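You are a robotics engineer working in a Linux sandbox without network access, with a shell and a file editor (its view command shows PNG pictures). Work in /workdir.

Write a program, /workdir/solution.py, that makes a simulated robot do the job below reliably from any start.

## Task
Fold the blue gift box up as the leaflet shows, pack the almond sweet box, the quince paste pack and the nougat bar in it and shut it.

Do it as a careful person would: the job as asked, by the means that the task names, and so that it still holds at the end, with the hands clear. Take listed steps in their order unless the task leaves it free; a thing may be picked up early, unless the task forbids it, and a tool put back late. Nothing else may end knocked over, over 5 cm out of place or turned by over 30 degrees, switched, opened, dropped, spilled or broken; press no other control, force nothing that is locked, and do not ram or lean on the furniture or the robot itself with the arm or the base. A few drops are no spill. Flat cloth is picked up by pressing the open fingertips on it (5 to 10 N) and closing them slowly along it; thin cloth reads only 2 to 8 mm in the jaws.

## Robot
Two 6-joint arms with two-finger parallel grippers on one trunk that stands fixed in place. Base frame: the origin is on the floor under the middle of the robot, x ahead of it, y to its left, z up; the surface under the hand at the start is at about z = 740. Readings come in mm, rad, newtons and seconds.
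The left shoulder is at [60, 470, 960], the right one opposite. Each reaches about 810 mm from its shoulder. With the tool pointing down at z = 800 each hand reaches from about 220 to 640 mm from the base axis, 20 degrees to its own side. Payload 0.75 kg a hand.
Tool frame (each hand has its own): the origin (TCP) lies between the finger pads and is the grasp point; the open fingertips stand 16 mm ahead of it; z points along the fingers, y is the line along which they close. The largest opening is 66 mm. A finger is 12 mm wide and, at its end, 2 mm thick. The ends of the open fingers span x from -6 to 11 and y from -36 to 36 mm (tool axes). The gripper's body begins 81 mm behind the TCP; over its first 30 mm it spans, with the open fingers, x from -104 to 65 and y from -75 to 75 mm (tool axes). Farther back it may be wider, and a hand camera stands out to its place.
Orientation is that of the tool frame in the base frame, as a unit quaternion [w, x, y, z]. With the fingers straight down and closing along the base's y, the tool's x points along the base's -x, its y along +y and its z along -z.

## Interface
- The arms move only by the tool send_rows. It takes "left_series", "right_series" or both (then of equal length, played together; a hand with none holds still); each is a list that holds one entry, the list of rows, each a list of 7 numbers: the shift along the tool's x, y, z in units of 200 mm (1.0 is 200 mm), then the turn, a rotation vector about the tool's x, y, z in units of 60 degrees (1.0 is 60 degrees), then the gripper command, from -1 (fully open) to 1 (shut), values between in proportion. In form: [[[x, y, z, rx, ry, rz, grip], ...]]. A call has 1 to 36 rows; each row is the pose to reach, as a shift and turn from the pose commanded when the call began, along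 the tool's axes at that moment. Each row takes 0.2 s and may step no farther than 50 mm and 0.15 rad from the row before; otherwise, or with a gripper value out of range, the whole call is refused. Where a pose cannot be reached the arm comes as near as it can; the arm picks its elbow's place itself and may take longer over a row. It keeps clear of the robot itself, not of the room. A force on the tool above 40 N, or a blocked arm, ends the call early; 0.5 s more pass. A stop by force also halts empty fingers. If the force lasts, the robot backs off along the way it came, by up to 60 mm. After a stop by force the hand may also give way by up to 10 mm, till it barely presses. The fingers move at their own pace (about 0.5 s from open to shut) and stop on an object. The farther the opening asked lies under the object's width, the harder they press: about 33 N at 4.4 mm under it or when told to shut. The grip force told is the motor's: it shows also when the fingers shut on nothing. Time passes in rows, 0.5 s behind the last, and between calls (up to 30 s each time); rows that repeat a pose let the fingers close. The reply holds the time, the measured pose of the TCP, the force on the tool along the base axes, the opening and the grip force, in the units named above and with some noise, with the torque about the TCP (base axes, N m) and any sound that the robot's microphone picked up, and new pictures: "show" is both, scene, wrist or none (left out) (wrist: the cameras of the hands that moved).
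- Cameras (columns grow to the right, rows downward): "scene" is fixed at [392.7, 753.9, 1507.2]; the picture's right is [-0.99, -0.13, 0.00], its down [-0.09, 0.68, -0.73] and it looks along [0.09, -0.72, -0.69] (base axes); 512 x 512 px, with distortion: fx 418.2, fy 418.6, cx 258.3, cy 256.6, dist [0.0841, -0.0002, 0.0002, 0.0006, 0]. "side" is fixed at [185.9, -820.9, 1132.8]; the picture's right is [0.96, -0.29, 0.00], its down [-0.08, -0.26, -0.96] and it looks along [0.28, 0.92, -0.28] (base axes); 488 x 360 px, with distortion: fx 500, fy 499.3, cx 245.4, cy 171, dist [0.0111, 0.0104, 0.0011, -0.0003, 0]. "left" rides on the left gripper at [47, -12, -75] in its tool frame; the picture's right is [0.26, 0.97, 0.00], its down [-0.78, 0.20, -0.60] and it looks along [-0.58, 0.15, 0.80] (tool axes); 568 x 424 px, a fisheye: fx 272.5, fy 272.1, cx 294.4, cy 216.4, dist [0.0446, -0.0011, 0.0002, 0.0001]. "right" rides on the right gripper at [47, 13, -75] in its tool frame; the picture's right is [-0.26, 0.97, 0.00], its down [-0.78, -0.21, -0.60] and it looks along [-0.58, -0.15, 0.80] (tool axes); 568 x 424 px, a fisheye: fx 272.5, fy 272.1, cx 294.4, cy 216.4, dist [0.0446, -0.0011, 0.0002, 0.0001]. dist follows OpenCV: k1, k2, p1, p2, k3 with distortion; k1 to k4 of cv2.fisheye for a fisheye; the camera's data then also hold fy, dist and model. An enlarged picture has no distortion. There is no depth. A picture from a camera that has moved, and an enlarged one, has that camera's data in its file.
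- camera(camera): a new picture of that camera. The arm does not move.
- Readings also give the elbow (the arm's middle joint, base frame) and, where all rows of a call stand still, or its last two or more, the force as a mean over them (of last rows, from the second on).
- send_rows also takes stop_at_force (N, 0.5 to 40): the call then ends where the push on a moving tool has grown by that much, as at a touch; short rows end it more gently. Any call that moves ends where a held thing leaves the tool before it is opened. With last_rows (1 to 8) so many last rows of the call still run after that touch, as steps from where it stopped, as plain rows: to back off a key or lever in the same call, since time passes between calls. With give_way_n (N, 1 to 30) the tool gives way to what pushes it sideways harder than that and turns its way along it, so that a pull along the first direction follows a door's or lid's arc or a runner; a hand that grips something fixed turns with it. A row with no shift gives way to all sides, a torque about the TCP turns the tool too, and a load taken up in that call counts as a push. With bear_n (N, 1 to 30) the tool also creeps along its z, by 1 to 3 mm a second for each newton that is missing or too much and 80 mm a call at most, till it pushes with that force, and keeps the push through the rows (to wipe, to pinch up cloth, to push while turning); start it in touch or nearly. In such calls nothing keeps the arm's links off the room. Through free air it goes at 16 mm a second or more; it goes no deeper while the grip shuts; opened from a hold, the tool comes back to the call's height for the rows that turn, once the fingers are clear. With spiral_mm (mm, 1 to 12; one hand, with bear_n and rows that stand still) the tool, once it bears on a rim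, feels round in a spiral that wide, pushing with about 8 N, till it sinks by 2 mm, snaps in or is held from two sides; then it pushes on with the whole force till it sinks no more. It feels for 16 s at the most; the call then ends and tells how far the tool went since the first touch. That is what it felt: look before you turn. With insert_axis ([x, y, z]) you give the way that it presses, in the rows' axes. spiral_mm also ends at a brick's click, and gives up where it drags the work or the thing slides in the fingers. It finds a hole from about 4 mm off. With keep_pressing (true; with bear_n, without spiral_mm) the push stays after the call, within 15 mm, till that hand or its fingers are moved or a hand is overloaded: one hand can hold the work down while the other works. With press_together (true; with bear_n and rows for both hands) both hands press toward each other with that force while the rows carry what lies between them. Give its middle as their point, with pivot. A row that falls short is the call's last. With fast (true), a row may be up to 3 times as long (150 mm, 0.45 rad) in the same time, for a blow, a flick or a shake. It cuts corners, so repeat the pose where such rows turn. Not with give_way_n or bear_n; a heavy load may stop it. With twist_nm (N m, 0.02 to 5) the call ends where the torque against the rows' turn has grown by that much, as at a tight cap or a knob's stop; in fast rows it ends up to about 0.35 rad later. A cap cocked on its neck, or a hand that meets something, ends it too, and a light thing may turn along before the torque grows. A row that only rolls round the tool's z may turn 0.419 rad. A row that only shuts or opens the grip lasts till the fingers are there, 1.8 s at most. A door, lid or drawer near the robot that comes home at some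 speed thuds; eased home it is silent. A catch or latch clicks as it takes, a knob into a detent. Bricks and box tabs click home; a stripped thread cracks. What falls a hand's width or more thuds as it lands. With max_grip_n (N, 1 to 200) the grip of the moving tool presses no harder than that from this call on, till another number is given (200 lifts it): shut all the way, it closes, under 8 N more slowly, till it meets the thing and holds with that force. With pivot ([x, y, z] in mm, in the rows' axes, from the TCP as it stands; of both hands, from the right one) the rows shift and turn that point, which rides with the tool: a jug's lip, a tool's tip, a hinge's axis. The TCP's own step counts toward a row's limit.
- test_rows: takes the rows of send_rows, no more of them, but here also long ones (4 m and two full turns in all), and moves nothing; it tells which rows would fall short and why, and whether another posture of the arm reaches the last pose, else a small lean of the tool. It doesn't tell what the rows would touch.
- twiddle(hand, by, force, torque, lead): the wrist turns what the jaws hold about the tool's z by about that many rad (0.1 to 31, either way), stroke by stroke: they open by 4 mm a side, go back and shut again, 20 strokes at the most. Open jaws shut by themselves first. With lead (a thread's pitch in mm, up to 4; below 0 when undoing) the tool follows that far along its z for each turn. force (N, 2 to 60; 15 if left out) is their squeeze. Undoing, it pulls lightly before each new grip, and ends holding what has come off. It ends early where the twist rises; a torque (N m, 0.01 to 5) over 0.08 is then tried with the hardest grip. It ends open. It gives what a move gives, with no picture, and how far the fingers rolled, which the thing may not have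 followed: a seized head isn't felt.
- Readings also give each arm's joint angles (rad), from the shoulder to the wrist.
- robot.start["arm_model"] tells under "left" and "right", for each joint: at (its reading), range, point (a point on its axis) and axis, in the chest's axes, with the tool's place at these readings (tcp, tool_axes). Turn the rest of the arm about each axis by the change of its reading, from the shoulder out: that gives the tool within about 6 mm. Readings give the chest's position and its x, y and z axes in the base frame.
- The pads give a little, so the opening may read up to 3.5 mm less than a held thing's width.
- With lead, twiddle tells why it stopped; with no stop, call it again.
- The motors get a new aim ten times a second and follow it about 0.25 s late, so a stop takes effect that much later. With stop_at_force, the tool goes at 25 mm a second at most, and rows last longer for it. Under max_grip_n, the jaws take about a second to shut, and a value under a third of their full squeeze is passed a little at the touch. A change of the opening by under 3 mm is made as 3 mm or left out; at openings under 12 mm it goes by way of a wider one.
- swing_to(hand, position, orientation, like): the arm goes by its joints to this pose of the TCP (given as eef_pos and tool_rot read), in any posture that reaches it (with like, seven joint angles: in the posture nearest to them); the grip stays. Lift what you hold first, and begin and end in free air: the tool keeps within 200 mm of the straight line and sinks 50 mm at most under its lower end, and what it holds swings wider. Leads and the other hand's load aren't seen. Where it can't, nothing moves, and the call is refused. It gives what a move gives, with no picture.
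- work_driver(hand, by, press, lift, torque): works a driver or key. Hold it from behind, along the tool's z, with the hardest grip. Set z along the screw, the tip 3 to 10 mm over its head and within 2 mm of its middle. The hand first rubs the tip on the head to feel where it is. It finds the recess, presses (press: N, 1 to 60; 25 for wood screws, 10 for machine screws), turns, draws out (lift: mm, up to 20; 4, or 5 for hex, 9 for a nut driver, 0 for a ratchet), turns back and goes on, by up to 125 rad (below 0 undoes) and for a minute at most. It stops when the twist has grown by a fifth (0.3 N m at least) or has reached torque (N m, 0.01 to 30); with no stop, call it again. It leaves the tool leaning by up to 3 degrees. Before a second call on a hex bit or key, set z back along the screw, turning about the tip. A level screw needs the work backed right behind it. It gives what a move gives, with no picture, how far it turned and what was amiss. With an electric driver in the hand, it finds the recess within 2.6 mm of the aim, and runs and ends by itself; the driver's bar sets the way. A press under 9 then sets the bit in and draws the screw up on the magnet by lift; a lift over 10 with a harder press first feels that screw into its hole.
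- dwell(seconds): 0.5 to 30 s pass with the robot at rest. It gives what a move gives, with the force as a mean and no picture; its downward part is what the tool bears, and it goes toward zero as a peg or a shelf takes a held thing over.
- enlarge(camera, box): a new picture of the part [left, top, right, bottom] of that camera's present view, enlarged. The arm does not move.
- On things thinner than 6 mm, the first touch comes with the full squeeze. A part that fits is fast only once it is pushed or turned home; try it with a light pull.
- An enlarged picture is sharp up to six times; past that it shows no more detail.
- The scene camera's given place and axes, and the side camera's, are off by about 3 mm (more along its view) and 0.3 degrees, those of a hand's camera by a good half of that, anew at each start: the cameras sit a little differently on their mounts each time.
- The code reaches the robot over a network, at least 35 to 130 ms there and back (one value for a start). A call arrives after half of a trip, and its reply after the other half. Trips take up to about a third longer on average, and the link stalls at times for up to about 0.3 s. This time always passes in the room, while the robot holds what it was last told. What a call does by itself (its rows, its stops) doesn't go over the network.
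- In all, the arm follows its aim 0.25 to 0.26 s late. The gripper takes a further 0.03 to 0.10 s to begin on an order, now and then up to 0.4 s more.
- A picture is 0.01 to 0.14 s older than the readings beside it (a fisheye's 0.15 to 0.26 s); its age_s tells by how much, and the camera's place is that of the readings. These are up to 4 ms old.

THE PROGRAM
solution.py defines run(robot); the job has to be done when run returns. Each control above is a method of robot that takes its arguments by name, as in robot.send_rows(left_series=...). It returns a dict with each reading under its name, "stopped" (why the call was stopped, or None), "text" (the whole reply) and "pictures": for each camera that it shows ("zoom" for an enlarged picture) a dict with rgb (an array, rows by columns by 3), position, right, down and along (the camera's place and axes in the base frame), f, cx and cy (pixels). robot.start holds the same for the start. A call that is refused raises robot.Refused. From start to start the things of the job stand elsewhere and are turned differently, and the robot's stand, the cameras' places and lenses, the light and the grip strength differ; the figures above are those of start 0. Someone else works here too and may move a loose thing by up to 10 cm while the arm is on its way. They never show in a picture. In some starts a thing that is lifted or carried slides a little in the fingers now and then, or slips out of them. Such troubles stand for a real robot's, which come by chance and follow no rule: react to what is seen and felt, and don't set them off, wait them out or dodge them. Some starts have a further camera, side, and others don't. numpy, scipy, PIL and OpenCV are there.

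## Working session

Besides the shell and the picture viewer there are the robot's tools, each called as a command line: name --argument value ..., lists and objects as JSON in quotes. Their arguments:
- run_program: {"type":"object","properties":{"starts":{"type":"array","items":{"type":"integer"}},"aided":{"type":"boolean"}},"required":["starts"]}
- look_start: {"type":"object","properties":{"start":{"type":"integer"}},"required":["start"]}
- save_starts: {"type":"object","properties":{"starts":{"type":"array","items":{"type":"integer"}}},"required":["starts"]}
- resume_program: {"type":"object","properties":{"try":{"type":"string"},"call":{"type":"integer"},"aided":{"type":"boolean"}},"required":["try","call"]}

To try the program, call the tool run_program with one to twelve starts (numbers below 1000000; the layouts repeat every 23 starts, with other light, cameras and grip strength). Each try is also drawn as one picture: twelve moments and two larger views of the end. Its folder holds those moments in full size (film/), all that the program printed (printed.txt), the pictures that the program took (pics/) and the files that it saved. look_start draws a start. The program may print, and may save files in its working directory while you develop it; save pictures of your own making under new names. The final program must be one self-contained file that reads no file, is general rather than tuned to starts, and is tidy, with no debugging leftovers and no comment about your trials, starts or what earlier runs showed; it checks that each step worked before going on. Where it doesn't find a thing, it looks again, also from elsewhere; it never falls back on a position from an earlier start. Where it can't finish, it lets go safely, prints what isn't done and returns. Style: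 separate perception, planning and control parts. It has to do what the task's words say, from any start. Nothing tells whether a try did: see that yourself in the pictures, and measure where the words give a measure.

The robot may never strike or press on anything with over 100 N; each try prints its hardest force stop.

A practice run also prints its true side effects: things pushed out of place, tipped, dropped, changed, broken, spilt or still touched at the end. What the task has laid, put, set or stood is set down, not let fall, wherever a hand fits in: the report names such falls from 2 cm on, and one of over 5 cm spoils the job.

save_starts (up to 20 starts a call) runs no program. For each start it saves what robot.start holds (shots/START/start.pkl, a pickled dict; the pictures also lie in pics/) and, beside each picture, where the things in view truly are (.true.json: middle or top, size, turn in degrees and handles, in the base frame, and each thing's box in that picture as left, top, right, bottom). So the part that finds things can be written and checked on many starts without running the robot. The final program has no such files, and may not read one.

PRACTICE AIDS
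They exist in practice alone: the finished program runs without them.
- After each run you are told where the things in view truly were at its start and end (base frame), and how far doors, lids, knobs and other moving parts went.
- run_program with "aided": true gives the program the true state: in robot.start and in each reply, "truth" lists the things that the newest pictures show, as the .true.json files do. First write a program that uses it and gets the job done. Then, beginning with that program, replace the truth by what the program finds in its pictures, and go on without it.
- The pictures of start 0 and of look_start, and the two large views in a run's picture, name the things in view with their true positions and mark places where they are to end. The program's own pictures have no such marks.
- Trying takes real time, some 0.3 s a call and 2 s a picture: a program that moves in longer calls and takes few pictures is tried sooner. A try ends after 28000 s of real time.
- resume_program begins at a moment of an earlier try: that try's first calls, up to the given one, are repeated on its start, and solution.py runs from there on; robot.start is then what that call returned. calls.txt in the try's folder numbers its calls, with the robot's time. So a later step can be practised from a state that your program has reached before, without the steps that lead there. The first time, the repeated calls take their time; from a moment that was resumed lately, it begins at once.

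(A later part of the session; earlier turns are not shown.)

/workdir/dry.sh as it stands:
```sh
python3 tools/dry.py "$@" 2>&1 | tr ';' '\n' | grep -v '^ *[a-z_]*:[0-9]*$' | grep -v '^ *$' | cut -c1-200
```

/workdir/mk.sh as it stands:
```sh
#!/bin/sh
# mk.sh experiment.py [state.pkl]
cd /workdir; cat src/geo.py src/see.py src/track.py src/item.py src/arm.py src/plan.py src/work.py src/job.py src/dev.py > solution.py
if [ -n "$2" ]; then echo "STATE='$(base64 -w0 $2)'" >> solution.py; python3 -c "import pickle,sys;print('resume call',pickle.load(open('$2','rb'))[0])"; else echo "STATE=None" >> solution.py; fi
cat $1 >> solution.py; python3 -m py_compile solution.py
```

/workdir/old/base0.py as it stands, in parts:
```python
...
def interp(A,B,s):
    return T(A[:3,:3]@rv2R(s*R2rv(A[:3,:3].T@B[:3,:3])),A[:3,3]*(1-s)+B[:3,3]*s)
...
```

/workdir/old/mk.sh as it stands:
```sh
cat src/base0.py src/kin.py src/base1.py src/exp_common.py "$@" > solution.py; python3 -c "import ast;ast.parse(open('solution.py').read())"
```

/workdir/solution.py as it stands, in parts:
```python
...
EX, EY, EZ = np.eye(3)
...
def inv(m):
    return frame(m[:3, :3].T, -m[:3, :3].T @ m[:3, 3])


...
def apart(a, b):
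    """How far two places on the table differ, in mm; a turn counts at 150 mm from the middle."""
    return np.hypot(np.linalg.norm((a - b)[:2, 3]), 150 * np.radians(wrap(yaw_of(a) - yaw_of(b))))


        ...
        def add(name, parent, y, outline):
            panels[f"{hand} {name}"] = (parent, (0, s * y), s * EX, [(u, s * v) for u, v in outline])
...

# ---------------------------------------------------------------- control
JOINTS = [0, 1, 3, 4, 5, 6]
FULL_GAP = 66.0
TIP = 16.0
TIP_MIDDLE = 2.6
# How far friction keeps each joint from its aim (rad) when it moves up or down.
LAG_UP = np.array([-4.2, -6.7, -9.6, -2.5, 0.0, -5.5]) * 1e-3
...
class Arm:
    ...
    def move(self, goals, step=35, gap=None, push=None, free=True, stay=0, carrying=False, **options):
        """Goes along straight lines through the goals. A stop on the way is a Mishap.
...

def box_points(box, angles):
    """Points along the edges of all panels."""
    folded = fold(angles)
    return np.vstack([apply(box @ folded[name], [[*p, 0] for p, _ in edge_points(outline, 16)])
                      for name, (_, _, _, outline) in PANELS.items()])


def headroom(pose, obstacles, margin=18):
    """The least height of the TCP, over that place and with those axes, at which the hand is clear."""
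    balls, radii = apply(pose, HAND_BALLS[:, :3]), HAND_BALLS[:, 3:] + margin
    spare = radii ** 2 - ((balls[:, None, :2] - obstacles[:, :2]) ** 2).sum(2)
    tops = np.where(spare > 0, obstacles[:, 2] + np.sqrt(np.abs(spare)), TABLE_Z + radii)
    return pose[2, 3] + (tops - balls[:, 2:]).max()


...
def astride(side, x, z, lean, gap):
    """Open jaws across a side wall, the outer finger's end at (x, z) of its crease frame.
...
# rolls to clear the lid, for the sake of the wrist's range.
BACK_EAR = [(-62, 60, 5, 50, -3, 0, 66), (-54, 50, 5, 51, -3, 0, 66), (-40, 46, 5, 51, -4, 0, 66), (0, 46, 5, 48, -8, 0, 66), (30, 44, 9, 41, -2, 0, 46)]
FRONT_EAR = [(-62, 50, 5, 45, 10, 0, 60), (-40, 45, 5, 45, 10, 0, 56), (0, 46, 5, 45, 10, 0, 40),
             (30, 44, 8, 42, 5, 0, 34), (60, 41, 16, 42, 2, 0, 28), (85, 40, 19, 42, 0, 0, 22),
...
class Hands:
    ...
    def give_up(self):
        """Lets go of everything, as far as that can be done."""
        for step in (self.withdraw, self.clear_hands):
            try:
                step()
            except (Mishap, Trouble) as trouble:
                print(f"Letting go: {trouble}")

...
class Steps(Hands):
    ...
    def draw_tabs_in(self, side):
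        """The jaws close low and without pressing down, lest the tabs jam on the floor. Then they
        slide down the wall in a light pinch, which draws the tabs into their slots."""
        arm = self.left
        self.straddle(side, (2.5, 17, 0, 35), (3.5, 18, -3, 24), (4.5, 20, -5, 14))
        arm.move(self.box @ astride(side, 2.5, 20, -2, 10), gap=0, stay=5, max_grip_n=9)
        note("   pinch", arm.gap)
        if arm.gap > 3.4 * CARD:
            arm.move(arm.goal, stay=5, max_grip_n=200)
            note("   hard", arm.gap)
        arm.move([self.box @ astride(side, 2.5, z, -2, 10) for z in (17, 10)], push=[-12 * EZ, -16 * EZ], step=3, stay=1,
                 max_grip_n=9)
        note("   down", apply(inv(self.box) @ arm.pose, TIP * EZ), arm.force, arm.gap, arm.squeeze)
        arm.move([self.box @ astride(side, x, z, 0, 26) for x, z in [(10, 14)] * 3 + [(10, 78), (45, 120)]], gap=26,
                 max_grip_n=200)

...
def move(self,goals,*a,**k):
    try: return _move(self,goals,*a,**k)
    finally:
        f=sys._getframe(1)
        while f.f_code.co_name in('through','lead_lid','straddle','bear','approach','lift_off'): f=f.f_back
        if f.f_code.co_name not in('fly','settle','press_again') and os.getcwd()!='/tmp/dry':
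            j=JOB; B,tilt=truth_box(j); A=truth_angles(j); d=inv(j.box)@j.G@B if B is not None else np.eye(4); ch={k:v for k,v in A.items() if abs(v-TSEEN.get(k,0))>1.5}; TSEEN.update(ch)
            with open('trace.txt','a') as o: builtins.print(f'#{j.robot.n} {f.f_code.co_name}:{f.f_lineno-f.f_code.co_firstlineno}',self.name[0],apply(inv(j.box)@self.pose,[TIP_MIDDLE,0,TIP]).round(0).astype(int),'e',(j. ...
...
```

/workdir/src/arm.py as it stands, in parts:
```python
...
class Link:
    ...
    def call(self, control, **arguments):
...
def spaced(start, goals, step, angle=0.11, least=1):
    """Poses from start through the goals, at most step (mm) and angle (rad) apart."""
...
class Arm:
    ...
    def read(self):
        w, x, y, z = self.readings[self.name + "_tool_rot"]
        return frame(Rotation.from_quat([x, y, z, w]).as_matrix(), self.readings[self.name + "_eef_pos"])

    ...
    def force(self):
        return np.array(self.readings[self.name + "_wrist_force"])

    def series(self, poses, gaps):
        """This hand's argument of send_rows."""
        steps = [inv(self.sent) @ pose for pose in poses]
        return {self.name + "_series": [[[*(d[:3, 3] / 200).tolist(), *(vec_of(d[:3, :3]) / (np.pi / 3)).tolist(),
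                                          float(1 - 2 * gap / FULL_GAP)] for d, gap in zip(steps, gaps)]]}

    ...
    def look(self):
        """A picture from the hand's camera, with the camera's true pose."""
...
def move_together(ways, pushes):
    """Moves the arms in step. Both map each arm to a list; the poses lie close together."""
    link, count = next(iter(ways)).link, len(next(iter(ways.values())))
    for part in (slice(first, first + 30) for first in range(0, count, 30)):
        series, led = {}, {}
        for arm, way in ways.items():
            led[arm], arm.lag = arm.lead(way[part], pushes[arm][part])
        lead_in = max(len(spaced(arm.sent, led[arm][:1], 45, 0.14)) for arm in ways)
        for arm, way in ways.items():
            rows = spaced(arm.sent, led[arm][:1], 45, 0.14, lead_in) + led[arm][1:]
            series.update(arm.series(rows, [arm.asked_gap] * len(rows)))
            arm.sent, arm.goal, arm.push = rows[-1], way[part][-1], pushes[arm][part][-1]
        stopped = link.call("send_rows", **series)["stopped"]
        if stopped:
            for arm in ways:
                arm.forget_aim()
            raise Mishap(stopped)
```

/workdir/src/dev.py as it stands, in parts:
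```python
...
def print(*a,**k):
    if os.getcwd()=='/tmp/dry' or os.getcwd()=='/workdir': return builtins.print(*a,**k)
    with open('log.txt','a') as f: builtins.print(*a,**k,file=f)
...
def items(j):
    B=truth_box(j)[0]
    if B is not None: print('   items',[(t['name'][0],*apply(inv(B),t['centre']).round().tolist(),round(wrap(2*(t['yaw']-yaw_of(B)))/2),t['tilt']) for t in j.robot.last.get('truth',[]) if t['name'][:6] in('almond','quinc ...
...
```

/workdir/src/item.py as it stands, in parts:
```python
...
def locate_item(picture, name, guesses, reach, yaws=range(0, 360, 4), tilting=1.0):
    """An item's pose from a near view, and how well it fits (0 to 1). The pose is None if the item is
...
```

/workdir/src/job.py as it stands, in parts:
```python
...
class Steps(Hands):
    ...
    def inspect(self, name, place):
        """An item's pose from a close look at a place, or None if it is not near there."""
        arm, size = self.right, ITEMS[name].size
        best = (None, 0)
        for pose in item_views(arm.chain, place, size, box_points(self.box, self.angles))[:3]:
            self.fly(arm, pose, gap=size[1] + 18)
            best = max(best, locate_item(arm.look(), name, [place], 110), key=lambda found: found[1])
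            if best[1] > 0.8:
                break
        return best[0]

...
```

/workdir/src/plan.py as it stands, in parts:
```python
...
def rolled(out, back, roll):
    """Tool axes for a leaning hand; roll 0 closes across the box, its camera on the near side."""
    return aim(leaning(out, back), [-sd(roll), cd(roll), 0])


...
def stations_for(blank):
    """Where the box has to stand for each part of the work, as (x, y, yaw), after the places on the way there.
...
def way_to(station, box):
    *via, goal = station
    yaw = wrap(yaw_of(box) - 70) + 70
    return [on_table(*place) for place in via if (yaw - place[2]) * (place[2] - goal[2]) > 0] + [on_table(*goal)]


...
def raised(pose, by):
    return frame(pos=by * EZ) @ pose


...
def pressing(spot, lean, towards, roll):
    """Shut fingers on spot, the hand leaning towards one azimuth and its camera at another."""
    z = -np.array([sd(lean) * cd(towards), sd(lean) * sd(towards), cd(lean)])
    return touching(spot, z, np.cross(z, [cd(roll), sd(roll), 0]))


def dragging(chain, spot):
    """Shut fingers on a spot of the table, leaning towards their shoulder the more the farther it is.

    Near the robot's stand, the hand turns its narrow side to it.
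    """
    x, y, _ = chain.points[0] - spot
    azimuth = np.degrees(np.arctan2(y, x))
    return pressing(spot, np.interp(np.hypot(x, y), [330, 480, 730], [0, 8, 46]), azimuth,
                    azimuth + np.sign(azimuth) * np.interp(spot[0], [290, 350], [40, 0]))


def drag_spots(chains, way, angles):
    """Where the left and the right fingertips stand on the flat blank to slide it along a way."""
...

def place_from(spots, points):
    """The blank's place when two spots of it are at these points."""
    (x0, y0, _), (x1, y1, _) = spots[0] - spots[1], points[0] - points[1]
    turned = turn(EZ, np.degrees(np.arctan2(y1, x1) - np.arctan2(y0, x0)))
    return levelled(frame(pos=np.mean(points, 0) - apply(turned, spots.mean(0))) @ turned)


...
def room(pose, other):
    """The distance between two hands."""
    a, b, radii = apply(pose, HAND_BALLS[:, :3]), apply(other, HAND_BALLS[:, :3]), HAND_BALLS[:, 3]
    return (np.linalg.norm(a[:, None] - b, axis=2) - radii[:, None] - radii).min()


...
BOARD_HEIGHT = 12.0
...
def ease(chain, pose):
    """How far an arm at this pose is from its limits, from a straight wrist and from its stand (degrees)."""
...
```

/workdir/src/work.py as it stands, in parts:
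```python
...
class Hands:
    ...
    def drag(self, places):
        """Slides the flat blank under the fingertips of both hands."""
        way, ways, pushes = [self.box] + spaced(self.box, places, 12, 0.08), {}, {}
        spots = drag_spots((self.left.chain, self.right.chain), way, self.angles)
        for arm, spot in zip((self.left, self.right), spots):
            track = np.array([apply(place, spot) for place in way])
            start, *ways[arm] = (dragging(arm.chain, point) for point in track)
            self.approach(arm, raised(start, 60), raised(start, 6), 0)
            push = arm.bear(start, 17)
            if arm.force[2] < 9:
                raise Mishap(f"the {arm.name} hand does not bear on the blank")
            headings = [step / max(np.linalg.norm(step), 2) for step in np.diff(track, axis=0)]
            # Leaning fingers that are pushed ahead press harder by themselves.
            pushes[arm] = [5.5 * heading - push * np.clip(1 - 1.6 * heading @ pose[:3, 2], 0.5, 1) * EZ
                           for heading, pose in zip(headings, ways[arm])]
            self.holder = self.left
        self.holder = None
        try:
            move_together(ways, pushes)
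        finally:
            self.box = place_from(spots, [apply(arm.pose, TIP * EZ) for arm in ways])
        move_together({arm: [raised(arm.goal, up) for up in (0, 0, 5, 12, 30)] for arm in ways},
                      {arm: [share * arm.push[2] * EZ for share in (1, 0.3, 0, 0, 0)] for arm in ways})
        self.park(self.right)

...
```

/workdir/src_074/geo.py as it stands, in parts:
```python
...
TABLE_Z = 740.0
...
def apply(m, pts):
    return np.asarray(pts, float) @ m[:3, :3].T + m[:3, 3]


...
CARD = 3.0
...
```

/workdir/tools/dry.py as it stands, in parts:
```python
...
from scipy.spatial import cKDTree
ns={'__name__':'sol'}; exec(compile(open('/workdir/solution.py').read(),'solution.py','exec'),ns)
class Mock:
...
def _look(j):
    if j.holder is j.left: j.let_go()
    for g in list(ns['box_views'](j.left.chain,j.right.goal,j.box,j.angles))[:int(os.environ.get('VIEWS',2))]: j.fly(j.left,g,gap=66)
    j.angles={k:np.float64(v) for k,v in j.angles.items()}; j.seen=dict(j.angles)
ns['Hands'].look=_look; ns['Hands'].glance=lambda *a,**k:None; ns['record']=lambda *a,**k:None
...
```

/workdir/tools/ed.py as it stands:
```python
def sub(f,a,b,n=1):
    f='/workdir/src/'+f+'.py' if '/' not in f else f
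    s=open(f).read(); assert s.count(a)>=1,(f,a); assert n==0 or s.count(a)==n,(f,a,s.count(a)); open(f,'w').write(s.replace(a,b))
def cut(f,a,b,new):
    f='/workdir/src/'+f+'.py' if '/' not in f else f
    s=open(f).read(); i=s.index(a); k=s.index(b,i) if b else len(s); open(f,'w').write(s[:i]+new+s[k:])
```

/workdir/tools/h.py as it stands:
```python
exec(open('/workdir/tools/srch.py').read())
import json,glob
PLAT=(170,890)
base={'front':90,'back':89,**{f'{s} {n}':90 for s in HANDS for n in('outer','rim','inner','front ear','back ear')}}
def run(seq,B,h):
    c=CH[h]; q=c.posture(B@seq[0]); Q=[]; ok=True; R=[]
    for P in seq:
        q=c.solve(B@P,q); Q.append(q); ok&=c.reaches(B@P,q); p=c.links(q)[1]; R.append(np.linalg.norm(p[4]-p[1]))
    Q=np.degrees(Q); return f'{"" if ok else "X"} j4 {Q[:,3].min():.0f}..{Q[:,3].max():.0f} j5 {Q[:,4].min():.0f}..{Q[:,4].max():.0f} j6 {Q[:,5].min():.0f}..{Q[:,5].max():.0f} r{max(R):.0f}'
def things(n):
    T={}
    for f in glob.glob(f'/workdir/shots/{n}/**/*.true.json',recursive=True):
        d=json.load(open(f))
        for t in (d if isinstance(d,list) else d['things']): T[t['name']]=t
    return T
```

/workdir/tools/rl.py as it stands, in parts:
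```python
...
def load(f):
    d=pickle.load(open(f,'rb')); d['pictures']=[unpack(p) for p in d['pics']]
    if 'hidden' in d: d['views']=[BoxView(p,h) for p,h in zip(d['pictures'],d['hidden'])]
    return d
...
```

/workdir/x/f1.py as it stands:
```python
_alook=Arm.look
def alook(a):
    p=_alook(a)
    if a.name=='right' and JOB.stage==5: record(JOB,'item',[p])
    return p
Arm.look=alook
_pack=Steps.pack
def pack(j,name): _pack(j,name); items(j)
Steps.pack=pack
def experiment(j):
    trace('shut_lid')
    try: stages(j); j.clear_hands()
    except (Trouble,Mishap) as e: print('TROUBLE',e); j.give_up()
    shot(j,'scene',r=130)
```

```bash
cd /workdir; cat > /tmp/ed3.py <<'E'
exec(open('/workdir/tools/ed.py').read())
sub('job','''        best = (None, 0)
''','''        best, guesses = (None, 0), [raised(place, TABLE_Z + height - place[2, 3]) for height in (BOARD_HEIGHT, 0)]
''')
sub('job','locate_item(arm.look(), name, [place], 110)','locate_item(arm.look(), name, guesses, 110)')
cut('plan','def dragging(','def place_from','''def dragging(chain, spot, roll):
    """Shut fingers on a spot of the table, leaning towards their shoulder the more the farther it is."""
    x, y, _ = chain.points[0] - spot
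    azimuth = np.degrees(np.arctan2(y, x))
    return pressing(spot, np.interp(np.hypot(x, y), [330, 480, 730], [0, 8, 46]), azimuth, azimuth + roll)


def drag_grips(chains, way, angles):
    """Where the left and the right fingertips stand on the flat blank to slide it along a way, and
    how far the hands are rolled. Near the robot's stand, the right one turns its narrow side to it."""
    def merit(option):
        spots, rolls = option
        poses = [[dragging(*grip) for grip in zip(chains, apply(place, spots), rolls)] for place in way[::4] + way[-1:]]
        worst = min(min(*map(ease, chains, pair), room(*pair) / 4) for pair in poses)
        return min(worst, 3) if any(rolls) else worst

    rights = [(-46, -73), (-30, -74), (-5, -110), (35, -135)] + ([(0, -185)] if angles["right inner"] < 5 else [])
    return max(((np.array([(*left, CARD), (*right, CARD)]), (0, roll))
                for left in ((112, 74), (170, 90)) for right in rights for roll in (0, -20, -40)), key=merit)


''')
sub('work','''        spots = drag_spots((self.left.chain, self.right.chain), way, self.angles)
        for arm, spot in zip((self.left, self.right), spots):
''','''        spots, rolls = drag_grips((self.left.chain, self.right.chain), way, self.angles)
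        for arm, spot, roll in zip((self.left, self.right), spots, rolls):
''')
sub('work','dragging(arm.chain, point)','dragging(arm.chain, point, roll)')
sub('work','if arm.force[2] < 9:','if arm.force[2] < 9 and (arm.pose - start)[2, 3] > 4.5:')
cut('arm','''        lead_in = max(''','''        stopped = link.call("send_rows", **series)''','''        paths = {arm: [arm.sent, *led[arm]] for arm in ways}
        counts = np.max([[len(spaced(a, [b], 45, 0.14)) for a, b in zip(path, path[1:])] for path in paths.values()], 0)
        for arm, path in paths.items():
            rows = [row for a, b, n in zip(path, path[1:], counts) for row in spaced(a, [b], 45, 0.14, n)]
            series.update(arm.series(rows, [arm.asked_gap] * len(rows)))
            arm.sent, arm.goal, arm.push = rows[-1], ways[arm][part][-1], pushes[arm][part][-1]
''')
E
python3 /tmp/ed3.py; sed -n '/^def move_together/,$p' src/arm.py
cat > /tmp/dr.py <<'E'
exec(open('/workdir/tools/h.py').read())
import pickle
for d in sorted(glob.glob('/workdir/runs/07[45]_start*')):
    fs=sorted(glob.glob(d+'/state_*.pkl'))
    n,st,arms,start,rd=pickle.load(open(fs[0],'rb')); CH['left'].offset,CH['right'].offset=arms['left']['offset'],arms['right']['offset']
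    b=st['box']; S=stations_for(b); out=[]; ch=(CH['left'],CH['right'])
    for stn,ang in(('flaps',0),('ends',21)):
        way=[b]+spaced(b,way_to(S[stn],b),12,.08); sp,ro=drag_grips(ch,way,{'right inner':ang}); b=way[-1]
        out.append((sp[1,:2].astype(int).tolist(),len(way),ro[1],[round(min(ease(ch[1],dragging(ch[1],apply(p,sp[1]),r)) for p in way[::3]+way[-1:]),1) for r in(0,-20,-40)]))
    print(d[-11:],*out)
E
timeout 500 python3 /tmp/dr.py 2>&1 | sed 's/np.float64//g'
```

```text
def move_together(ways, pushes):
    """Moves the arms in step. Both map each arm to a list; the poses lie close together."""
    link, count = next(iter(ways)).link, len(next(iter(ways.values())))
    for part in (slice(first, first + 30) for first in range(0, count, 30)):
        series, led = {}, {}
        for arm, way in ways.items():
            led[arm], arm.lag = arm.lead(way[part], pushes[arm][part])
        paths = {arm: [arm.sent, *led[arm]] for arm in ways}
        counts = np.max([[len(spaced(a, [b], 45, 0.14)) for a, b in zip(path, path[1:])] for path in paths.values()], 0)
        for arm, path in paths.items():
            rows = [row for a, b, n in zip(path, path[1:], counts) for row in spaced(a, [b], 45, 0.14, n)]
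            series.update(arm.series(rows, [arm.asked_gap] * len(rows)))
            arm.sent, arm.goal, arm.push = rows[-1], ways[arm][part][-1], pushes[arm][part][-1]
        stopped = link.call("send_rows", **series)["stopped"]
        if stopped:
            for arm in ways:
                arm.forget_aim()
            raise Mishap(stopped)
074_start11 ([35, -135], 6, 0, [(9.8), (9.8), (9.4)]) ([-46, -73], 22, 0, [(5.2), (5.2), (5.4)])
074_start13 ([35, -135], 8, 0, [(17.9), (18.7), (18.5)]) ([-30, -74], 25, 0, [(9.4), (9.4), (9.1)])
074_start14 ([0, -185], 13, 0, [(20.9), (20.9), (20.8)]) ([-30, -74], 25, 0, [(9.5), (9.4), (9.1)])
074_start15 ([35, -135], 7, 0, [(14.3), (14.2), (14.0)]) ([-46, -73], 23, 0, [(7.9), (8.0), (8.1)])
074_start16 ([0, -185], 11, 0, [(15.0), (15.0), (14.7)]) ([-30, -74], 25, 0, [(8.9), (8.9), (8.5)])
074_start17 ([0, -185], 5, 0, [(13.0), (13.0), (12.7)]) ([-46, -73], 22, 0, [(5.2), (5.2), (5.4)])
074_start20 ([-5, -110], 19, 0, [(13.2), (13.5), (13.2)]) ([-5, -110], 25, 0, [(3.7), (3.7), (3.9)])
074_start22 ([0, -185], 10, 0, [(10.3), (10.2), (9.9)]) ([-46, -73], 22, 0, [(5.2), (5.2), (5.4)])
/074_start3 ([0, -185], 6, 0, [(9.9), (9.9), (9.6)]) ([-46, -73], 22, 0, [(5.2), (5.2), (5.4)])
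/074_start4 ([35, -135], 7, 0, [(15.6), (18.0), (17.8)]) ([-30, -74], 25, 0, [(9.1), (9.1), (8.7)])
/074_start5 ([0, -185], 9, 0, [(15.9), (15.9), (15.6)]) ([-46, -73], 22, 0, [(6.7), (6.7), (6.9)])
/074_start6 ([0, -185], 10, 0, [(9.9), (9.8), (9.5)]) ([-46, -73], 22, -20, [(-1.2), (5.0), (5.4)])
075_start11 ([35, -135], 6, 0, [(9.8), (9.8), (9.4)]) ([-46, -73], 22, 0, [(5.2), (5.2), (5.4)])
075_start13 ([35, -135], 8, 0, [(17.7), (18.7), (18.5)]) ([-30, -74], 25, 0, [(9.2), (9.4), (9.1)])
075_start18 ([0, -185], 6, 0, [(19.6), (19.5), (19.3)]) ([-46, -73], 23, 0, [(7.6), (7.6), (7.8)])
075_start19 ([0, -185], 6, 0, [(17.6), (17.6), (17.4)]) ([-46, -73], 22, 0, [(5.2), (5.2), (5.4)])
/075_start2 ([-5, -110], 8, 0, [(15.1), (15.0), (14.8)]) ([-30, -74], 24, 0, [(7.6), (7.6), (7.8)])
075_start20 ([-5, -110], 19, 0, [(13.1), (13.4), (13.2)]) ([-5, -110], 25, 0, [(3.7), (3.7), (3.9)])
075_start21 ([35, -135], 9, 0, [(3.8), (9.7), (9.4)]) ([-46, -73], 22, 0, [(5.2), (5.2), (5.4)])
075_start22 ([0, -185], 10, 0, [(10.3), (10.2), (9.9)]) ([-46, -73], 22, 0, [(5.2), (5.2), (5.4)])
075_start23 ([0, -185], 7, 0, [(21.1), (21.1), (20.9)]) ([-30, -74], 23, 0, [(7.0), (7.1), (7.2)])
075_start24 ([0, -185], 4, 0, [(13.3), (13.3), (13.0)]) ([-46, -73], 22, 0, [(5.2), (5.2), (5.4)])
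075_start28 ([0, -185], 9, 0, [(16.0), (15.9), (15.7)]) ([-46, -73], 22, 0, [(6.8), (6.8), (7.0)])
075_start31 ([0, -185], 7, 0, [(14.4), (14.3), (14.1)]) ([-46, -73], 22, 0, [(5.2), (5.2), (5.4)])
```

```bash
cd /workdir; sed -i 's/return min(worst, 3) if any(rolls) else worst/return min(worst, 4.5) if any(rolls) else worst/' src/plan.py; sed -i 's/slice(first, first + 30) for first in range(0, count, 30)/slice(first, first + 28) for first in range(0, count, 28)/' src/arm.py; cat src/geo.py src/see.py; sed -n 1,30p src/plan.py
```

```text
import re
from collections import namedtuple

import cv2
import numpy as np
from scipy.optimize import least_squares
from scipy.spatial.transform import Rotation

# ---------------------------------------------------------------- geometry
TABLE_Z = 740.0
HANDS = ("left", "right")
SIDE = {"left": 1, "right": -1}
EX, EY, EZ = np.eye(3)


def sd(a):
    return np.sin(np.radians(a))


def cd(a):
    return np.cos(np.radians(a))


def unit(v):
    v = np.asarray(v, float)
    return v / np.linalg.norm(v)


def frame(rot=None, pos=None):
    m = np.eye(4)
    if rot is not None:
        m[:3, :3] = rot
    if pos is not None:
        m[:3, 3] = pos
    return m


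def inv(m):
    return frame(m[:3, :3].T, -m[:3, :3].T @ m[:3, 3])


def rot_of(vec):
    return cv2.Rodrigues(np.array(vec, float))[0]


def vec_of(rot):
    return Rotation.from_matrix(rot).as_rotvec()


def turn(axis, degrees, point=(0, 0, 0)):
    """The turn about the line along axis through point."""
    r, p = rot_of(np.radians(degrees) * unit(axis)), np.asarray(point, float)
    return frame(r, p - r @ p)


def apply(m, pts):
    return np.asarray(pts, float) @ m[:3, :3].T + m[:3, 3]


def aim(z, y):
    """Tool axes with the fingers along z, closing as nearly along y as they can."""
    z, y = unit(z), np.asarray(y, float)
    y = unit(y - z * (y @ z))
    return np.column_stack([np.cross(y, z), y, z])


def blend(a, b, s):
    step = rot_of(s * vec_of(a[:3, :3].T @ b[:3, :3]))
    return frame(a[:3, :3] @ step, (1 - s) * a[:3, 3] + s * b[:3, 3])


def on_table(x, y, yaw):
    return frame(rot_of(np.radians(yaw) * EZ), (x, y, TABLE_Z))


def yaw_of(m):
    return np.degrees(np.arctan2(m[1, 0], m[0, 0]))


def levelled(m):
    return on_table(*m[:2, 3], yaw_of(m))


def wrap(a):
    return (a + 180) % 360 - 180


def cuboid(low, high):
    return np.array(np.meshgrid(*zip(low, high)), float).reshape(3, -1).T


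def apart(a, b):
    """How far two places on the table differ, in mm; a turn counts at 150 mm from the middle."""
    return np.hypot(np.linalg.norm((a - b)[:2, 3]), 150 * np.radians(wrap(yaw_of(a) - yaw_of(b))))


# ---------------------------------------------------------------- the box
# Box frame: origin on the table under the middle of the floor panel, x towards
# the lid, y to the left. Outlines are those of the flat blank; each starts and
# ends on the panel's crease.
CARD = 3.0


def blank_panels():
    """name -> (parent, point on the crease, its direction, outline)."""
    def both(half):
        return half + [(x, -y) for x, y in half[::-1]]

    def corner(cx, cy, r, start, stop, n):
        return [(cx + r * cd(a), cy + r * sd(a)) for a in np.linspace(start, stop, n)]

    ear = [(60, 85), (60, 134), (63.6, 138), (101.3, 138), (115.5, 113.3), (117, 85)]
    wing = [(123, 77.5), (125, 87), (130, 97), (138, 106), (150, 118), (168.7, 131.3),
            (203.7, 131.3), (222.7, 77.5)]
    panels = {
        "floor": (None, (0, 0), EX, both([(-56.5, 88), (56.5, 88)])),
        "front": ("floor", (-56.5, 0), EY, both([(-56.5, 85.5), (-119.3, 85.5)]
                                                + corner(-119.3, 0, 10, 90, 18, 3))),
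        "back": ("floor", (56.5, 0), -EY, both([(56.5, 85.5), (120, 85.5)])),
        "lid": ("back", (120, 0), -EY, both([(120, 77.5), (230, 77.5)])),
        "tuck": ("lid", (230, 0), -EY, both([(230, 73)] + corner(262.4, 49, 24, 90, 0, 5))),
    }
    for hand, s in SIDE.items():
        def add(name, parent, y, outline):
            panels[f"{hand} {name}"] = (parent, (0, s * y), s * EX, [(u, s * v) for u, v in outline])
        add("front ear", "front", 85, [(-u, v) for u, v in ear])
        add("back ear", "back", 85, ear)
        add("outer", "floor", 88, [(-57.7, 88), (-57.7, 151.5), (57.7, 151.5), (57.7, 88)])
        add("rim", f"{hand} outer", 151.5, [(-53.6, 151.5), (-53.6, 158), (53.6, 158), (53.6, 151.5)])
        add("inner", f"{hand} rim", 158, [(-53.6, 158), (-50.7, 220), (50.7, 220), (53.6, 158)])
        add("wing", "lid", 77.5, wing)
    return {name: (parent, np.array([*point, CARD / 2]), axis, np.array(outline, float))
            for name, (parent, point, axis, outline) in panels.items()}


PANELS = blank_panels()


def fold(angles):
    """name -> the motion that takes that panel from the flat blank to its folded place."""
    out = {}
    for name, (parent, point, axis, _) in PANELS.items():
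        a = angles.get(name, 0.0)
        out[name] = np.eye(4) if parent is None else out[parent] @ turn(axis, a, point) if a else out[parent]
    return out


# ---------------------------------------------------------------- cameras
class Picture:
    """A picture with its lens and the camera's given place."""

    def __init__(self, data):
        self.rgb = np.asarray(data["rgb"])
        self.focal = np.array([data["f"], data.get("fy", data["f"])])
        self.centre = np.array([data["cx"], data["cy"]])
        self.dist = data.get("dist")
        self.fisheye = data.get("model") == "fisheye"
        u, _, v = np.linalg.svd(np.column_stack([data["right"], data["down"], data["along"]]))
        self.pose = frame(u @ v, data["position"])
        self.size = np.array(self.rgb.shape[1::-1])

    def pixels(self, pts):
        """Pixels of points given in the camera's own frame."""
        x, y, z = np.moveaxis(pts, -1, 0)
        k = self.dist
        if self.fisheye:
            r = np.hypot(x, y)
            t = np.arctan2(r, z)
            s = t * (1 + t ** 2 * (k[0] + t ** 2 * (k[1] + t ** 2 * (k[2] + t ** 2 * k[3])))) / np.maximum(r, 1e-9)
            u, v = x * s, y * s
        else:
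            z = np.maximum(z, 1e-3)
            u, v = np.clip(x / z, -3, 3), np.clip(y / z, -3, 3)
            if k is not None:
                r2 = u * u + v * v
                g = 1 + r2 * (k[0] + r2 * (k[1] + r2 * k[4]))
                u, v = (u * g + 2 * k[2] * u * v + k[3] * (r2 + 2 * u * u),
                        v * g + k[2] * (r2 + 2 * v * v) + 2 * k[3] * u * v)
        return np.stack([u, v], -1) * self.focal + self.centre

    def project(self, pts):
        return self.pixels(apply(inv(self.pose), pts))

    def holds(self, px, margin=3):
        ok = ((px > margin) & (px < self.size - 1 - margin)).all(-1)
        if self.fisheye:
            ok &= np.linalg.norm(px - self.centre, axis=-1) < 1.1 * self.focal[0] - margin
        return ok

    def sample(self, image, px):
        px = px.astype(np.float32)
        return cv2.remap(image, px[..., 0], px[..., 1], cv2.INTER_LINEAR, borderMode=cv2.BORDER_REPLICATE)


# ---------------------------------------------------------------- perception: the flat blank
def blueness(rgb):
    return rgb[..., 2].astype(np.float32) - rgb[..., 0]


def finger_corners(gap, side):
    """Corners of one finger in the tool frame."""
    return np.array([(sx * x + (2.6 if z > 0 else 0), side * (gap / 2 + y), z) for sx in (1, -1)
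                     for x, thick, z in ((6, 2, 16), (23, 24, -35), (27, 25, -48), (27, 25, -72))
                     for y in (0, thick)], float)


def fill_hull(mask, picture, corners, value=1):
    """Paints the outline of a convex body."""
    steps = np.linspace(0, 1, 6)[:, None, None, None]
    pts = (corners[:, None] * steps + corners[None] * (1 - steps)).reshape(-1, 3)
    px = np.clip(picture.project(pts), -2000, 2000)
    cv2.fillConvexPoly(mask, cv2.convexHull(px.round().astype(np.int32)), value)


def finger_mask(picture, margin=21):
    """1 where the camera's own fingers may be."""
    mask = np.zeros(picture.rgb.shape[:2], np.uint8)
    for side in (1, -1):
        fill_hull(mask, picture, apply(picture.tool, finger_corners(picture.gap, side)))
    return cv2.dilate(mask, np.ones((margin, margin), np.uint8)).astype(np.float32)


def draw_blank(pose, scale, size):
    """The blank from above, in a square picture that has x along its columns."""
    image = np.zeros((size, size), np.uint8)
    for _, _, _, outline in PANELS.values():
        pts = (outline @ pose[:2, :2].T + pose[:2, 3]) / scale + size // 2
        cv2.fillPoly(image, [(16 * pts).round().astype(np.int32)], 1, shift=4)
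    return image


def edge_points(outline, step):
    """Points along a polygon, with its outward normals there."""
    after = np.roll(outline, -1, axis=0)
    sign = np.sign(np.sum(outline[:, 0] * after[:, 1] - outline[:, 1] * after[:, 0]))
    for a, b in zip(outline, after):
        length = np.linalg.norm(b - a)
        n = max(1, int(length / step))
        for s in (np.arange(n) + 0.5) / n if length > 5 else ():
            yield a + s * (b - a), sign * np.array([b[1] - a[1], a[0] - b[0]]) / length


def blank_edges():
    """Points on the cut edges of the flat blank's upper face, and the normals there."""
    image = draw_blank(np.eye(4), 0.5, 1200)
    points, normals = [], []
    for _, _, _, outline in PANELS.values():
        for p, n in edge_points(outline, 4):
            x, y = (2 * (p + np.outer((1, 2, 3.5), n)) + 600).round().astype(int).T
            on_tab = abs(p[1]) > 219 and 16 < abs(p[0]) < 43
            if not on_tab and not image[y, x].any():
                points.append([*p, CARD])
                normals.append([*n, 0])
    for su in (1, -1):
        for sv in (1, -1):
            for u in np.linspace(20, 39.4, 6):
                points += [[su * u, sv * 79.7, CARD], [su * u, sv * 84.3, CARD]]
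                normals += [[0, sv, 0], [0, -sv, 0]]
    return np.array(points), np.array(normals, float)


BLANK_POINTS, BLANK_NORMALS = blank_edges()


def spot_blank(picture):
    """Roughly where the flat blank lies, and how much of it shows there (0 to 1)."""
    scale, half, corner = 5.0, 62, np.array([-150.0, -550.0])
    x, y = np.meshgrid(corner[0] + scale * np.arange(230), corner[1] + scale * np.arange(290))
    px = picture.project(np.stack([x, y, np.full_like(x, TABLE_Z)], -1))
    seen = picture.holds(px) & (picture.sample(finger_mask(picture), px) < 0.5)
    blue = picture.sample(blueness(picture.rgb), px)
    evidence = (np.clip((blue - 10) / 25, -1, 1) * seen).astype(np.float32)
    best = (-1, None)
    for yaw in range(-180, 180, 3):
        shape = draw_blank(on_table(0, 0, yaw), scale, 2 * half + 1)
        template = 2.0 * shape - cv2.dilate(shape, np.ones((9, 9), np.uint8))
        _, score, _, at = cv2.minMaxLoc(cv2.matchTemplate(evidence, template.astype(np.float32), cv2.TM_CCORR))
        if score / np.abs(template).sum() > best[0]:
            best = (score / np.abs(template).sum(), on_table(*(corner + scale * (np.array(at) + half)), yaw))
    return best[1], best[0]


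def twist(x):
    """A small motion: three shifts (mm) and three turns (hundredths of a radian)."""
    return frame(rot_of(x[3:] / 100), x[:3])


def blue_borders(picture, blue, hidden, px, normals, reach):
    """How far along each normal the nearest end of blue lies, and whether there is one."""
    t = np.arange(-reach - 3, reach + 3.01, 0.5)
    lines = px[:, None] + t[:, None] * normals[:, None]
    value = np.clip(picture.sample(blue, lines), 0, None)
    hid = picture.sample(hidden, lines) > 0.01
    over = value[:, 6:] - value[:, :-6] / 2
    ends = (value[:, :-12] > 25) & (over[:, :-6] >= 0) & (over[:, 1:-5] < 0) & ~hid[:, 12:] & ~hid[:, :-12]
    i, k = np.arange(len(px)), np.argmin(np.where(ends, np.abs(t[6:-6]), np.inf), axis=1)
    part = over[i, k] / np.maximum(over[i, k] - over[i, k + 1], 1e-6)
    return t[6:-6][k] + 0.5 * np.clip(part, 0, 1), ends[i, k] & picture.holds(px, 6)


def fit_blank(picture, guess):
    """The blank's pose as the camera sees it, that pose's weight, and the share of edges that fit."""
    blue, hidden, seen = blueness(picture.rgb), finger_mask(picture), inv(picture.pose) @ guess
    for reach in (30, 24, 18, 12, 8, 5, 3, 3, 2):
        px = picture.pixels(apply(seen, BLANK_POINTS))
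        along = picture.pixels(apply(seen, BLANK_POINTS + 0.5 * np.cross(EZ, BLANK_NORMALS))) - px
        normals = along[:, ::-1] * [-1, 1] / np.linalg.norm(along, axis=1)[:, None]
        away, found = blue_borders(picture, blue, hidden, px, normals, reach)
        if found.sum() < 40:
            return seen, np.zeros((6, 6)), 0.0
        points, target, n = BLANK_POINTS[found], (px + away[:, None] * normals)[found], normals[found]

        def misfit(x):
            return ((picture.pixels(apply(twist(x) @ seen, points)) - target) * n).sum(1)

        for _ in range(4):
            r = misfit(np.zeros(6))
            jac = np.stack([(misfit(0.01 * e) - r) / 0.01 for e in np.eye(6)], 1)
            w = (1 + (r / max(0.5, reach / 4)) ** 2) ** -2
            weight = jac.T @ (jac * w[:, None])
            seen = twist(-np.linalg.solve(weight + 0.05 * reach * np.eye(6), jac.T @ (w * r))) @ seen
    showing = picture.holds(px, 6) & (picture.sample(hidden, px[None])[0] < 0.01)
    return seen, weight, (np.abs(r) < 1).sum() / max(showing.sum(), 120)


def finger_tips(hand):
    """The corners of the open fingers that stand out in that hand's picture (tool frame)."""
    return np.array([[8.1, 33 * SIDE[hand], 15.3], [8.9, -33 * SIDE[hand], 13.7]])


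def find_tips(pictures):
    """The pixels of finger_tips in pictures taken by one open hand."""
    image = np.median([p.rgb.max(-1) for p in pictures], axis=0).astype(np.uint8)
    first, r, out = pictures[0], 24, []
    for tip in finger_tips(first.hand):
        x, y = first.project(apply(first.tool, tip)).round().astype(int)
        patch = cv2.resize(image[y - r:y + r + 1, x - r:x + r + 1], None, fx=4, fy=4, interpolation=cv2.INTER_CUBIC)
        dark = cv2.threshold(patch, 0, 1, cv2.THRESH_BINARY_INV + cv2.THRESH_OTSU)[1]
        _, labels, stats, _ = cv2.connectedComponentsWithStats(
            cv2.morphologyEx(dark, cv2.MORPH_OPEN, np.ones((5, 5), np.uint8)))
        rows, cols = np.nonzero(labels == 1 + np.argmax(stats[1:, 4]))
        ahead = -0.6 * np.sign(tip[1]) * cols - rows
        end = ahead > ahead.max() - 3
        out.append(np.array([cols[end].mean(), rows[end].mean()]) / 4 - 0.375 + [x - r, y - r])
    return np.array(out)


def calibrate(arms, views):
    """Fits the arms' joint offsets and camera mounts to views (picture, the blank as seen, weight).

    Returns the blank's place, and how far each view disagrees with it.
    """
    spread = np.r_[np.radians([1, 0.5, 0.5, 2.5, 2.5, 3]), 1.2, 1.2, 1.2, 0.3, 0.3, 0.3]
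    roots = [np.linalg.cholesky(np.linalg.inv(4 * np.linalg.inv(weight) + 0.02 * np.eye(6))).T for _, _, weight in views]
    taken = {hand: [picture for picture, _, _ in views if picture.hand == hand] for hand in HANDS}
    tips = {hand: find_tips(pictures) for hand, pictures in taken.items()}

    def own(x):
        return dict(zip(HANDS, x[:24].reshape(2, 12) * spread))

    def errors(x):
        for (picture, seen, _), root in zip(views, roots):
            p = own(x)[picture.hand]
            camera = arms[picture.hand].camera_pose(picture.q, picture.given, p[:6], twist(p[6:]))
            e = inv(camera) @ on_table(*x[24:]) @ inv(seen)
            yield root @ np.r_[e[:3, 3], 100 * vec_of(e[:3, :3])]

    def misfit(x):
        out = [x[:24], *errors(x)]
        for hand, p in own(x).items():
            px = taken[hand][0].pixels(apply(inv(arms[hand].camera @ twist(p[6:])), finger_tips(hand)))
            out.append((px - tips[hand]).ravel() / 0.6)
        return np.concatenate(out)

    first = views[0][0].pose @ views[0][1]
    x = np.r_[np.zeros(24), first[:2, 3], yaw_of(first)]
    for loss in ("linear", "cauchy"):
        x = least_squares(misfit, x, loss=loss, f_scale=3.0, max_nfev=30).x
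    for hand, p in own(x).items():
        arms[hand].recalibrate(p[:6], twist(p[6:]))
    return on_table(*x[24:]), [np.linalg.norm(e) for e in errors(x)]


# ---------------------------------------------------------------- planning
# Hand poses are worked out in the box frame for the left hand, and mirrored for the right.
MIRROR = np.diag([1.0, -1.0, 1.0, 1.0])


def for_hand(hand, pose):
    return pose if hand == "left" else MIRROR @ pose @ MIRROR


def tool_at(tip, z, y, across=0.0):
    """The pose with the fingers' ends at tip, or the point that far along the tool's y from them."""
    axes = aim(z, y)
    return frame(axes, np.asarray(tip, float) - axes @ [0, across, TIP])


def touching(spot, z, y):
    """The pose of shut fingers whose lowest corner is at spot."""
    axes = aim(z, y)
    corner = [TIP_MIDDLE - 6 * np.clip(5 * axes[2, 0], -1, 1), -1.5 * np.clip(5 * axes[2, 1], -1, 1), TIP]
    return frame(axes, np.asarray(spot, float) - axes @ corner)


def leaning(out, back=0.0):
    """The way the fingers point when the hand leans outwards, and towards the lid."""
    return unit([-np.tan(np.radians(back)), -np.tan(np.radians(out)), -1])


def rolled(out, back, roll):
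```

```bash
cd /workdir; cat > /tmp/ed4.py <<'E'
exec(open('/workdir/tools/ed.py').read())
def grab(f,a,b):
    s=open(f'/workdir/src/{f}.py').read(); i=s.index(a); k=s.index(b,i); t=s[i:k]; open(f'/workdir/src/{f}.py','w').write(s[:i]+s[k:]); return t
ep=grab('see','def edge_points','def blank_edges'); bp=grab('plan','def box_points','def headroom')
grab('arm','FULL_GAP = 66.0','# How far friction')
sub('geo','''EX, EY, EZ = np.eye(3)
''','''EX, EY, EZ = np.eye(3)
FULL_GAP = 66.0  # the widest opening of the jaws
TIP, TIP_MIDDLE = 16.0, 2.6  # where the fingers' ends are, along the tool's z and x
''')
sub('geo','def apart(',ep+'def apart(')
sub('geo','# ---------------------------------------------------------------- cameras',bp+'# ---------------------------------------------------------------- perception: cameras')
sub('geo','---- the box\n','---- geometry: the box\n')
sub('arm','---- control\n','---- control: the arms\n')
sub('see','''    roots = [np.linalg.cholesky(np.linalg.inv(4 * np.linalg.inv(weight) + 0.02 * np.eye(6))).T for _, _, weight in views]''',
'''    roots = [np.linalg.cholesky(np.linalg.inv(4 * np.linalg.inv(weight) + 0.02 * np.eye(6))).T
             for _, _, weight in views]''')
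sub('plan','''BACK_EAR = [(-62, 60, 5, 50, -3, 0, 66), (-54, 50, 5, 51, -3, 0, 66), (-40, 46, 5, 51, -4, 0, 66), (0,''','''BACK_EAR = [(-62, 60, 5, 50, -3, 0, 66), (-54, 50, 5, 51, -3, 0, 66), (-40, 46, 5, 51, -4, 0, 66),
            (0,''')
sub('job','''        except (Mishap, Trouble) as trouble:
            job.give_up()''','''        except Exception as trouble:  # Whatever has gone wrong, the hands have to let go.
            job.give_up()''')
sub('job','''        arm.move([self.box @ astride(side, 2.5, z, -2, 10) for z in (17, 10)], push=[-12 * EZ, -16 * EZ], step=3, stay=1,
                 max_grip_n=9)''','''        arm.move([self.box @ astride(side, 2.5, z, -2, 10) for z in (17, 10)], push=[-12 * EZ, -16 * EZ], step=3,
                 stay=1, max_grip_n=9)''')
E
python3 /tmp/ed4.py
cat > tools/final.py <<'E'
import re
HEAD='''"""Folds the gift box from its flat blank, packs the three sweets in it, and shuts it.

Geometry describes the box as panels joined by creases. Perception fits that model, and the labels
of the sweets, to the pictures of the hand cameras. Planning works out hand poses from it. Control
moves the arms, looks after every step, and repeats a step that has not worked.

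Lengths are in mm, forces in N, and angles in degrees, but for those of the joints (rad).
"""
'''
s=HEAD+''.join(open(f'/workdir/src/{n}.py').read() for n in 'geo see track item plan arm work job'.split())
s=re.sub(r'(?m)^ *note\(.*\n','',s)
open('/workdir/solution.py','w').write(s); open('/workdir/final.py','w').write(s)
print(len(s.splitlines()),[ (i,len(l)) for i,l in enumerate(s.splitlines(),1) if len(l)>120])
import ast,builtins,collections
t=ast.parse(s); defined=set(dir(builtins)); used=collections.Counter()
for n in ast.walk(t):
    if isinstance(n,(ast.FunctionDef,ast.ClassDef)): defined.add(n.name)
    elif isinstance(n,ast.arg): defined.add(n.arg)
    elif isinstance(n,ast.Name): (used.update([n.id]) if isinstance(n.ctx,ast.Load) else defined.add(n.id))
    elif isinstance(n,ast.Attribute): used.update([n.attr]) 
    elif isinstance(n,ast.alias): defined.add(n.asname or n.name)
    elif isinstance(n,ast.ExceptHandler) and n.name: defined.add(n.name)
print('undefined',{n.id for n in ast.walk(t) if isinstance(n,ast.Name)}-defined)
print('unused',[n.name for n in ast.walk(t) if isinstance(n,(ast.FunctionDef,ast.ClassDef)) and not used[n.name]],[x.id for n in t.body if isinstance(n,ast.Assign) for x in ast.walk(n.targets[0]) if isinstance(x,ast.Name) and not used[x.id]])
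exec(s,{})
E
sh mk.sh x/f1.py; (BOARD=-60 sh dry.sh | grep -v "DRY\|pinch\|down" | tail -20); python3 tools/final.py; grep -n "locate_item\|spot_item" tools/dry.py
```

```text
   far a 0.90
TROUBLE exception array with more than one element is ambiguous. Use a.any() or a.all() 
    ~~~~^^
  File "solution.py", line 2146, in <lambda>
    self.attempt(f"pack the {name}", "packing", lambda: self.pack(name), lambda: self.is_packed(name))
                                                        ~~~~~~~~~^^^^^^
  File "solution.py", line 2333, in pack
    def pack(j,name): _pack(j,name)
 items(j)
                      ~~~~~^^^^^^^^
  File "solution.py", line 2037, in pack
    grip = self.pick(name, self.find(name))
                           ~~~~~~~~~^^^^^^
  File "solution.py", line 1969, in find
    place = self.inspect(name, place) if score > 0.41 and not lies_in(self.box, place) else None
            ~~~~~~~~~~~~^^^^^^^^^^^^^
  File "solution.py", line 1956, in inspect
    best = max(best, locate_item(arm.look(), name, guesses, 110), key=lambda found: found[1])
ValueError: The truth value of an array with more than one element is ambiguous. Use a.any() or a.all()
time 738.8000000000252
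2188 []
undefined set()
unused ['run', '__init__', '__init__', '__init__', '__init__', '__init__', '__init__'] []
80:ns['spot_item']=_spot
81:ns['locate_item']=lambda p,name,g,*a,**k:g[0]
```

```bash
cd /workdir; sed -i "81s/.*/ns['locate_item']=lambda p,name,g,*a,**k:(g[0],.9)/" tools/dry.py; sh mk.sh x/f1.py; (BOARD=-60 sh dry.sh | grep -v "DRY\|pinch\|down" | tail -20); python3 tools/final.py; cp -r src src_076; grep -n "note\|print(" solution.py
```

```text
== 0 t=5
== 1 t=160
== 2 t=270
== 3 t=475
== 4 t=692
   far a 0.90
   far q 0.90
   far n 0.90
== 5 t=837
== 6 t=1011
== 7 t=1052
time 1055.2000000000803
2188 []
undefined set()
unused ['run', '__init__', '__init__', '__init__', '__init__', '__init__', '__init__'] []
1548:                print(f"Backing away: {mishap}")
1562:                print(f"Letting go: {trouble}")
1626:    """Each step notes the angles that it is going to leave as soon as it is at the panel."""
2075:                print(f"Trying to {what}: {mishap}")
2185:            print(f"Stopped: {trouble}. Not done: {', '.join(what for what, _ in stages[index:])}.")
2188:    print("The box is folded, packed and shut.")
```

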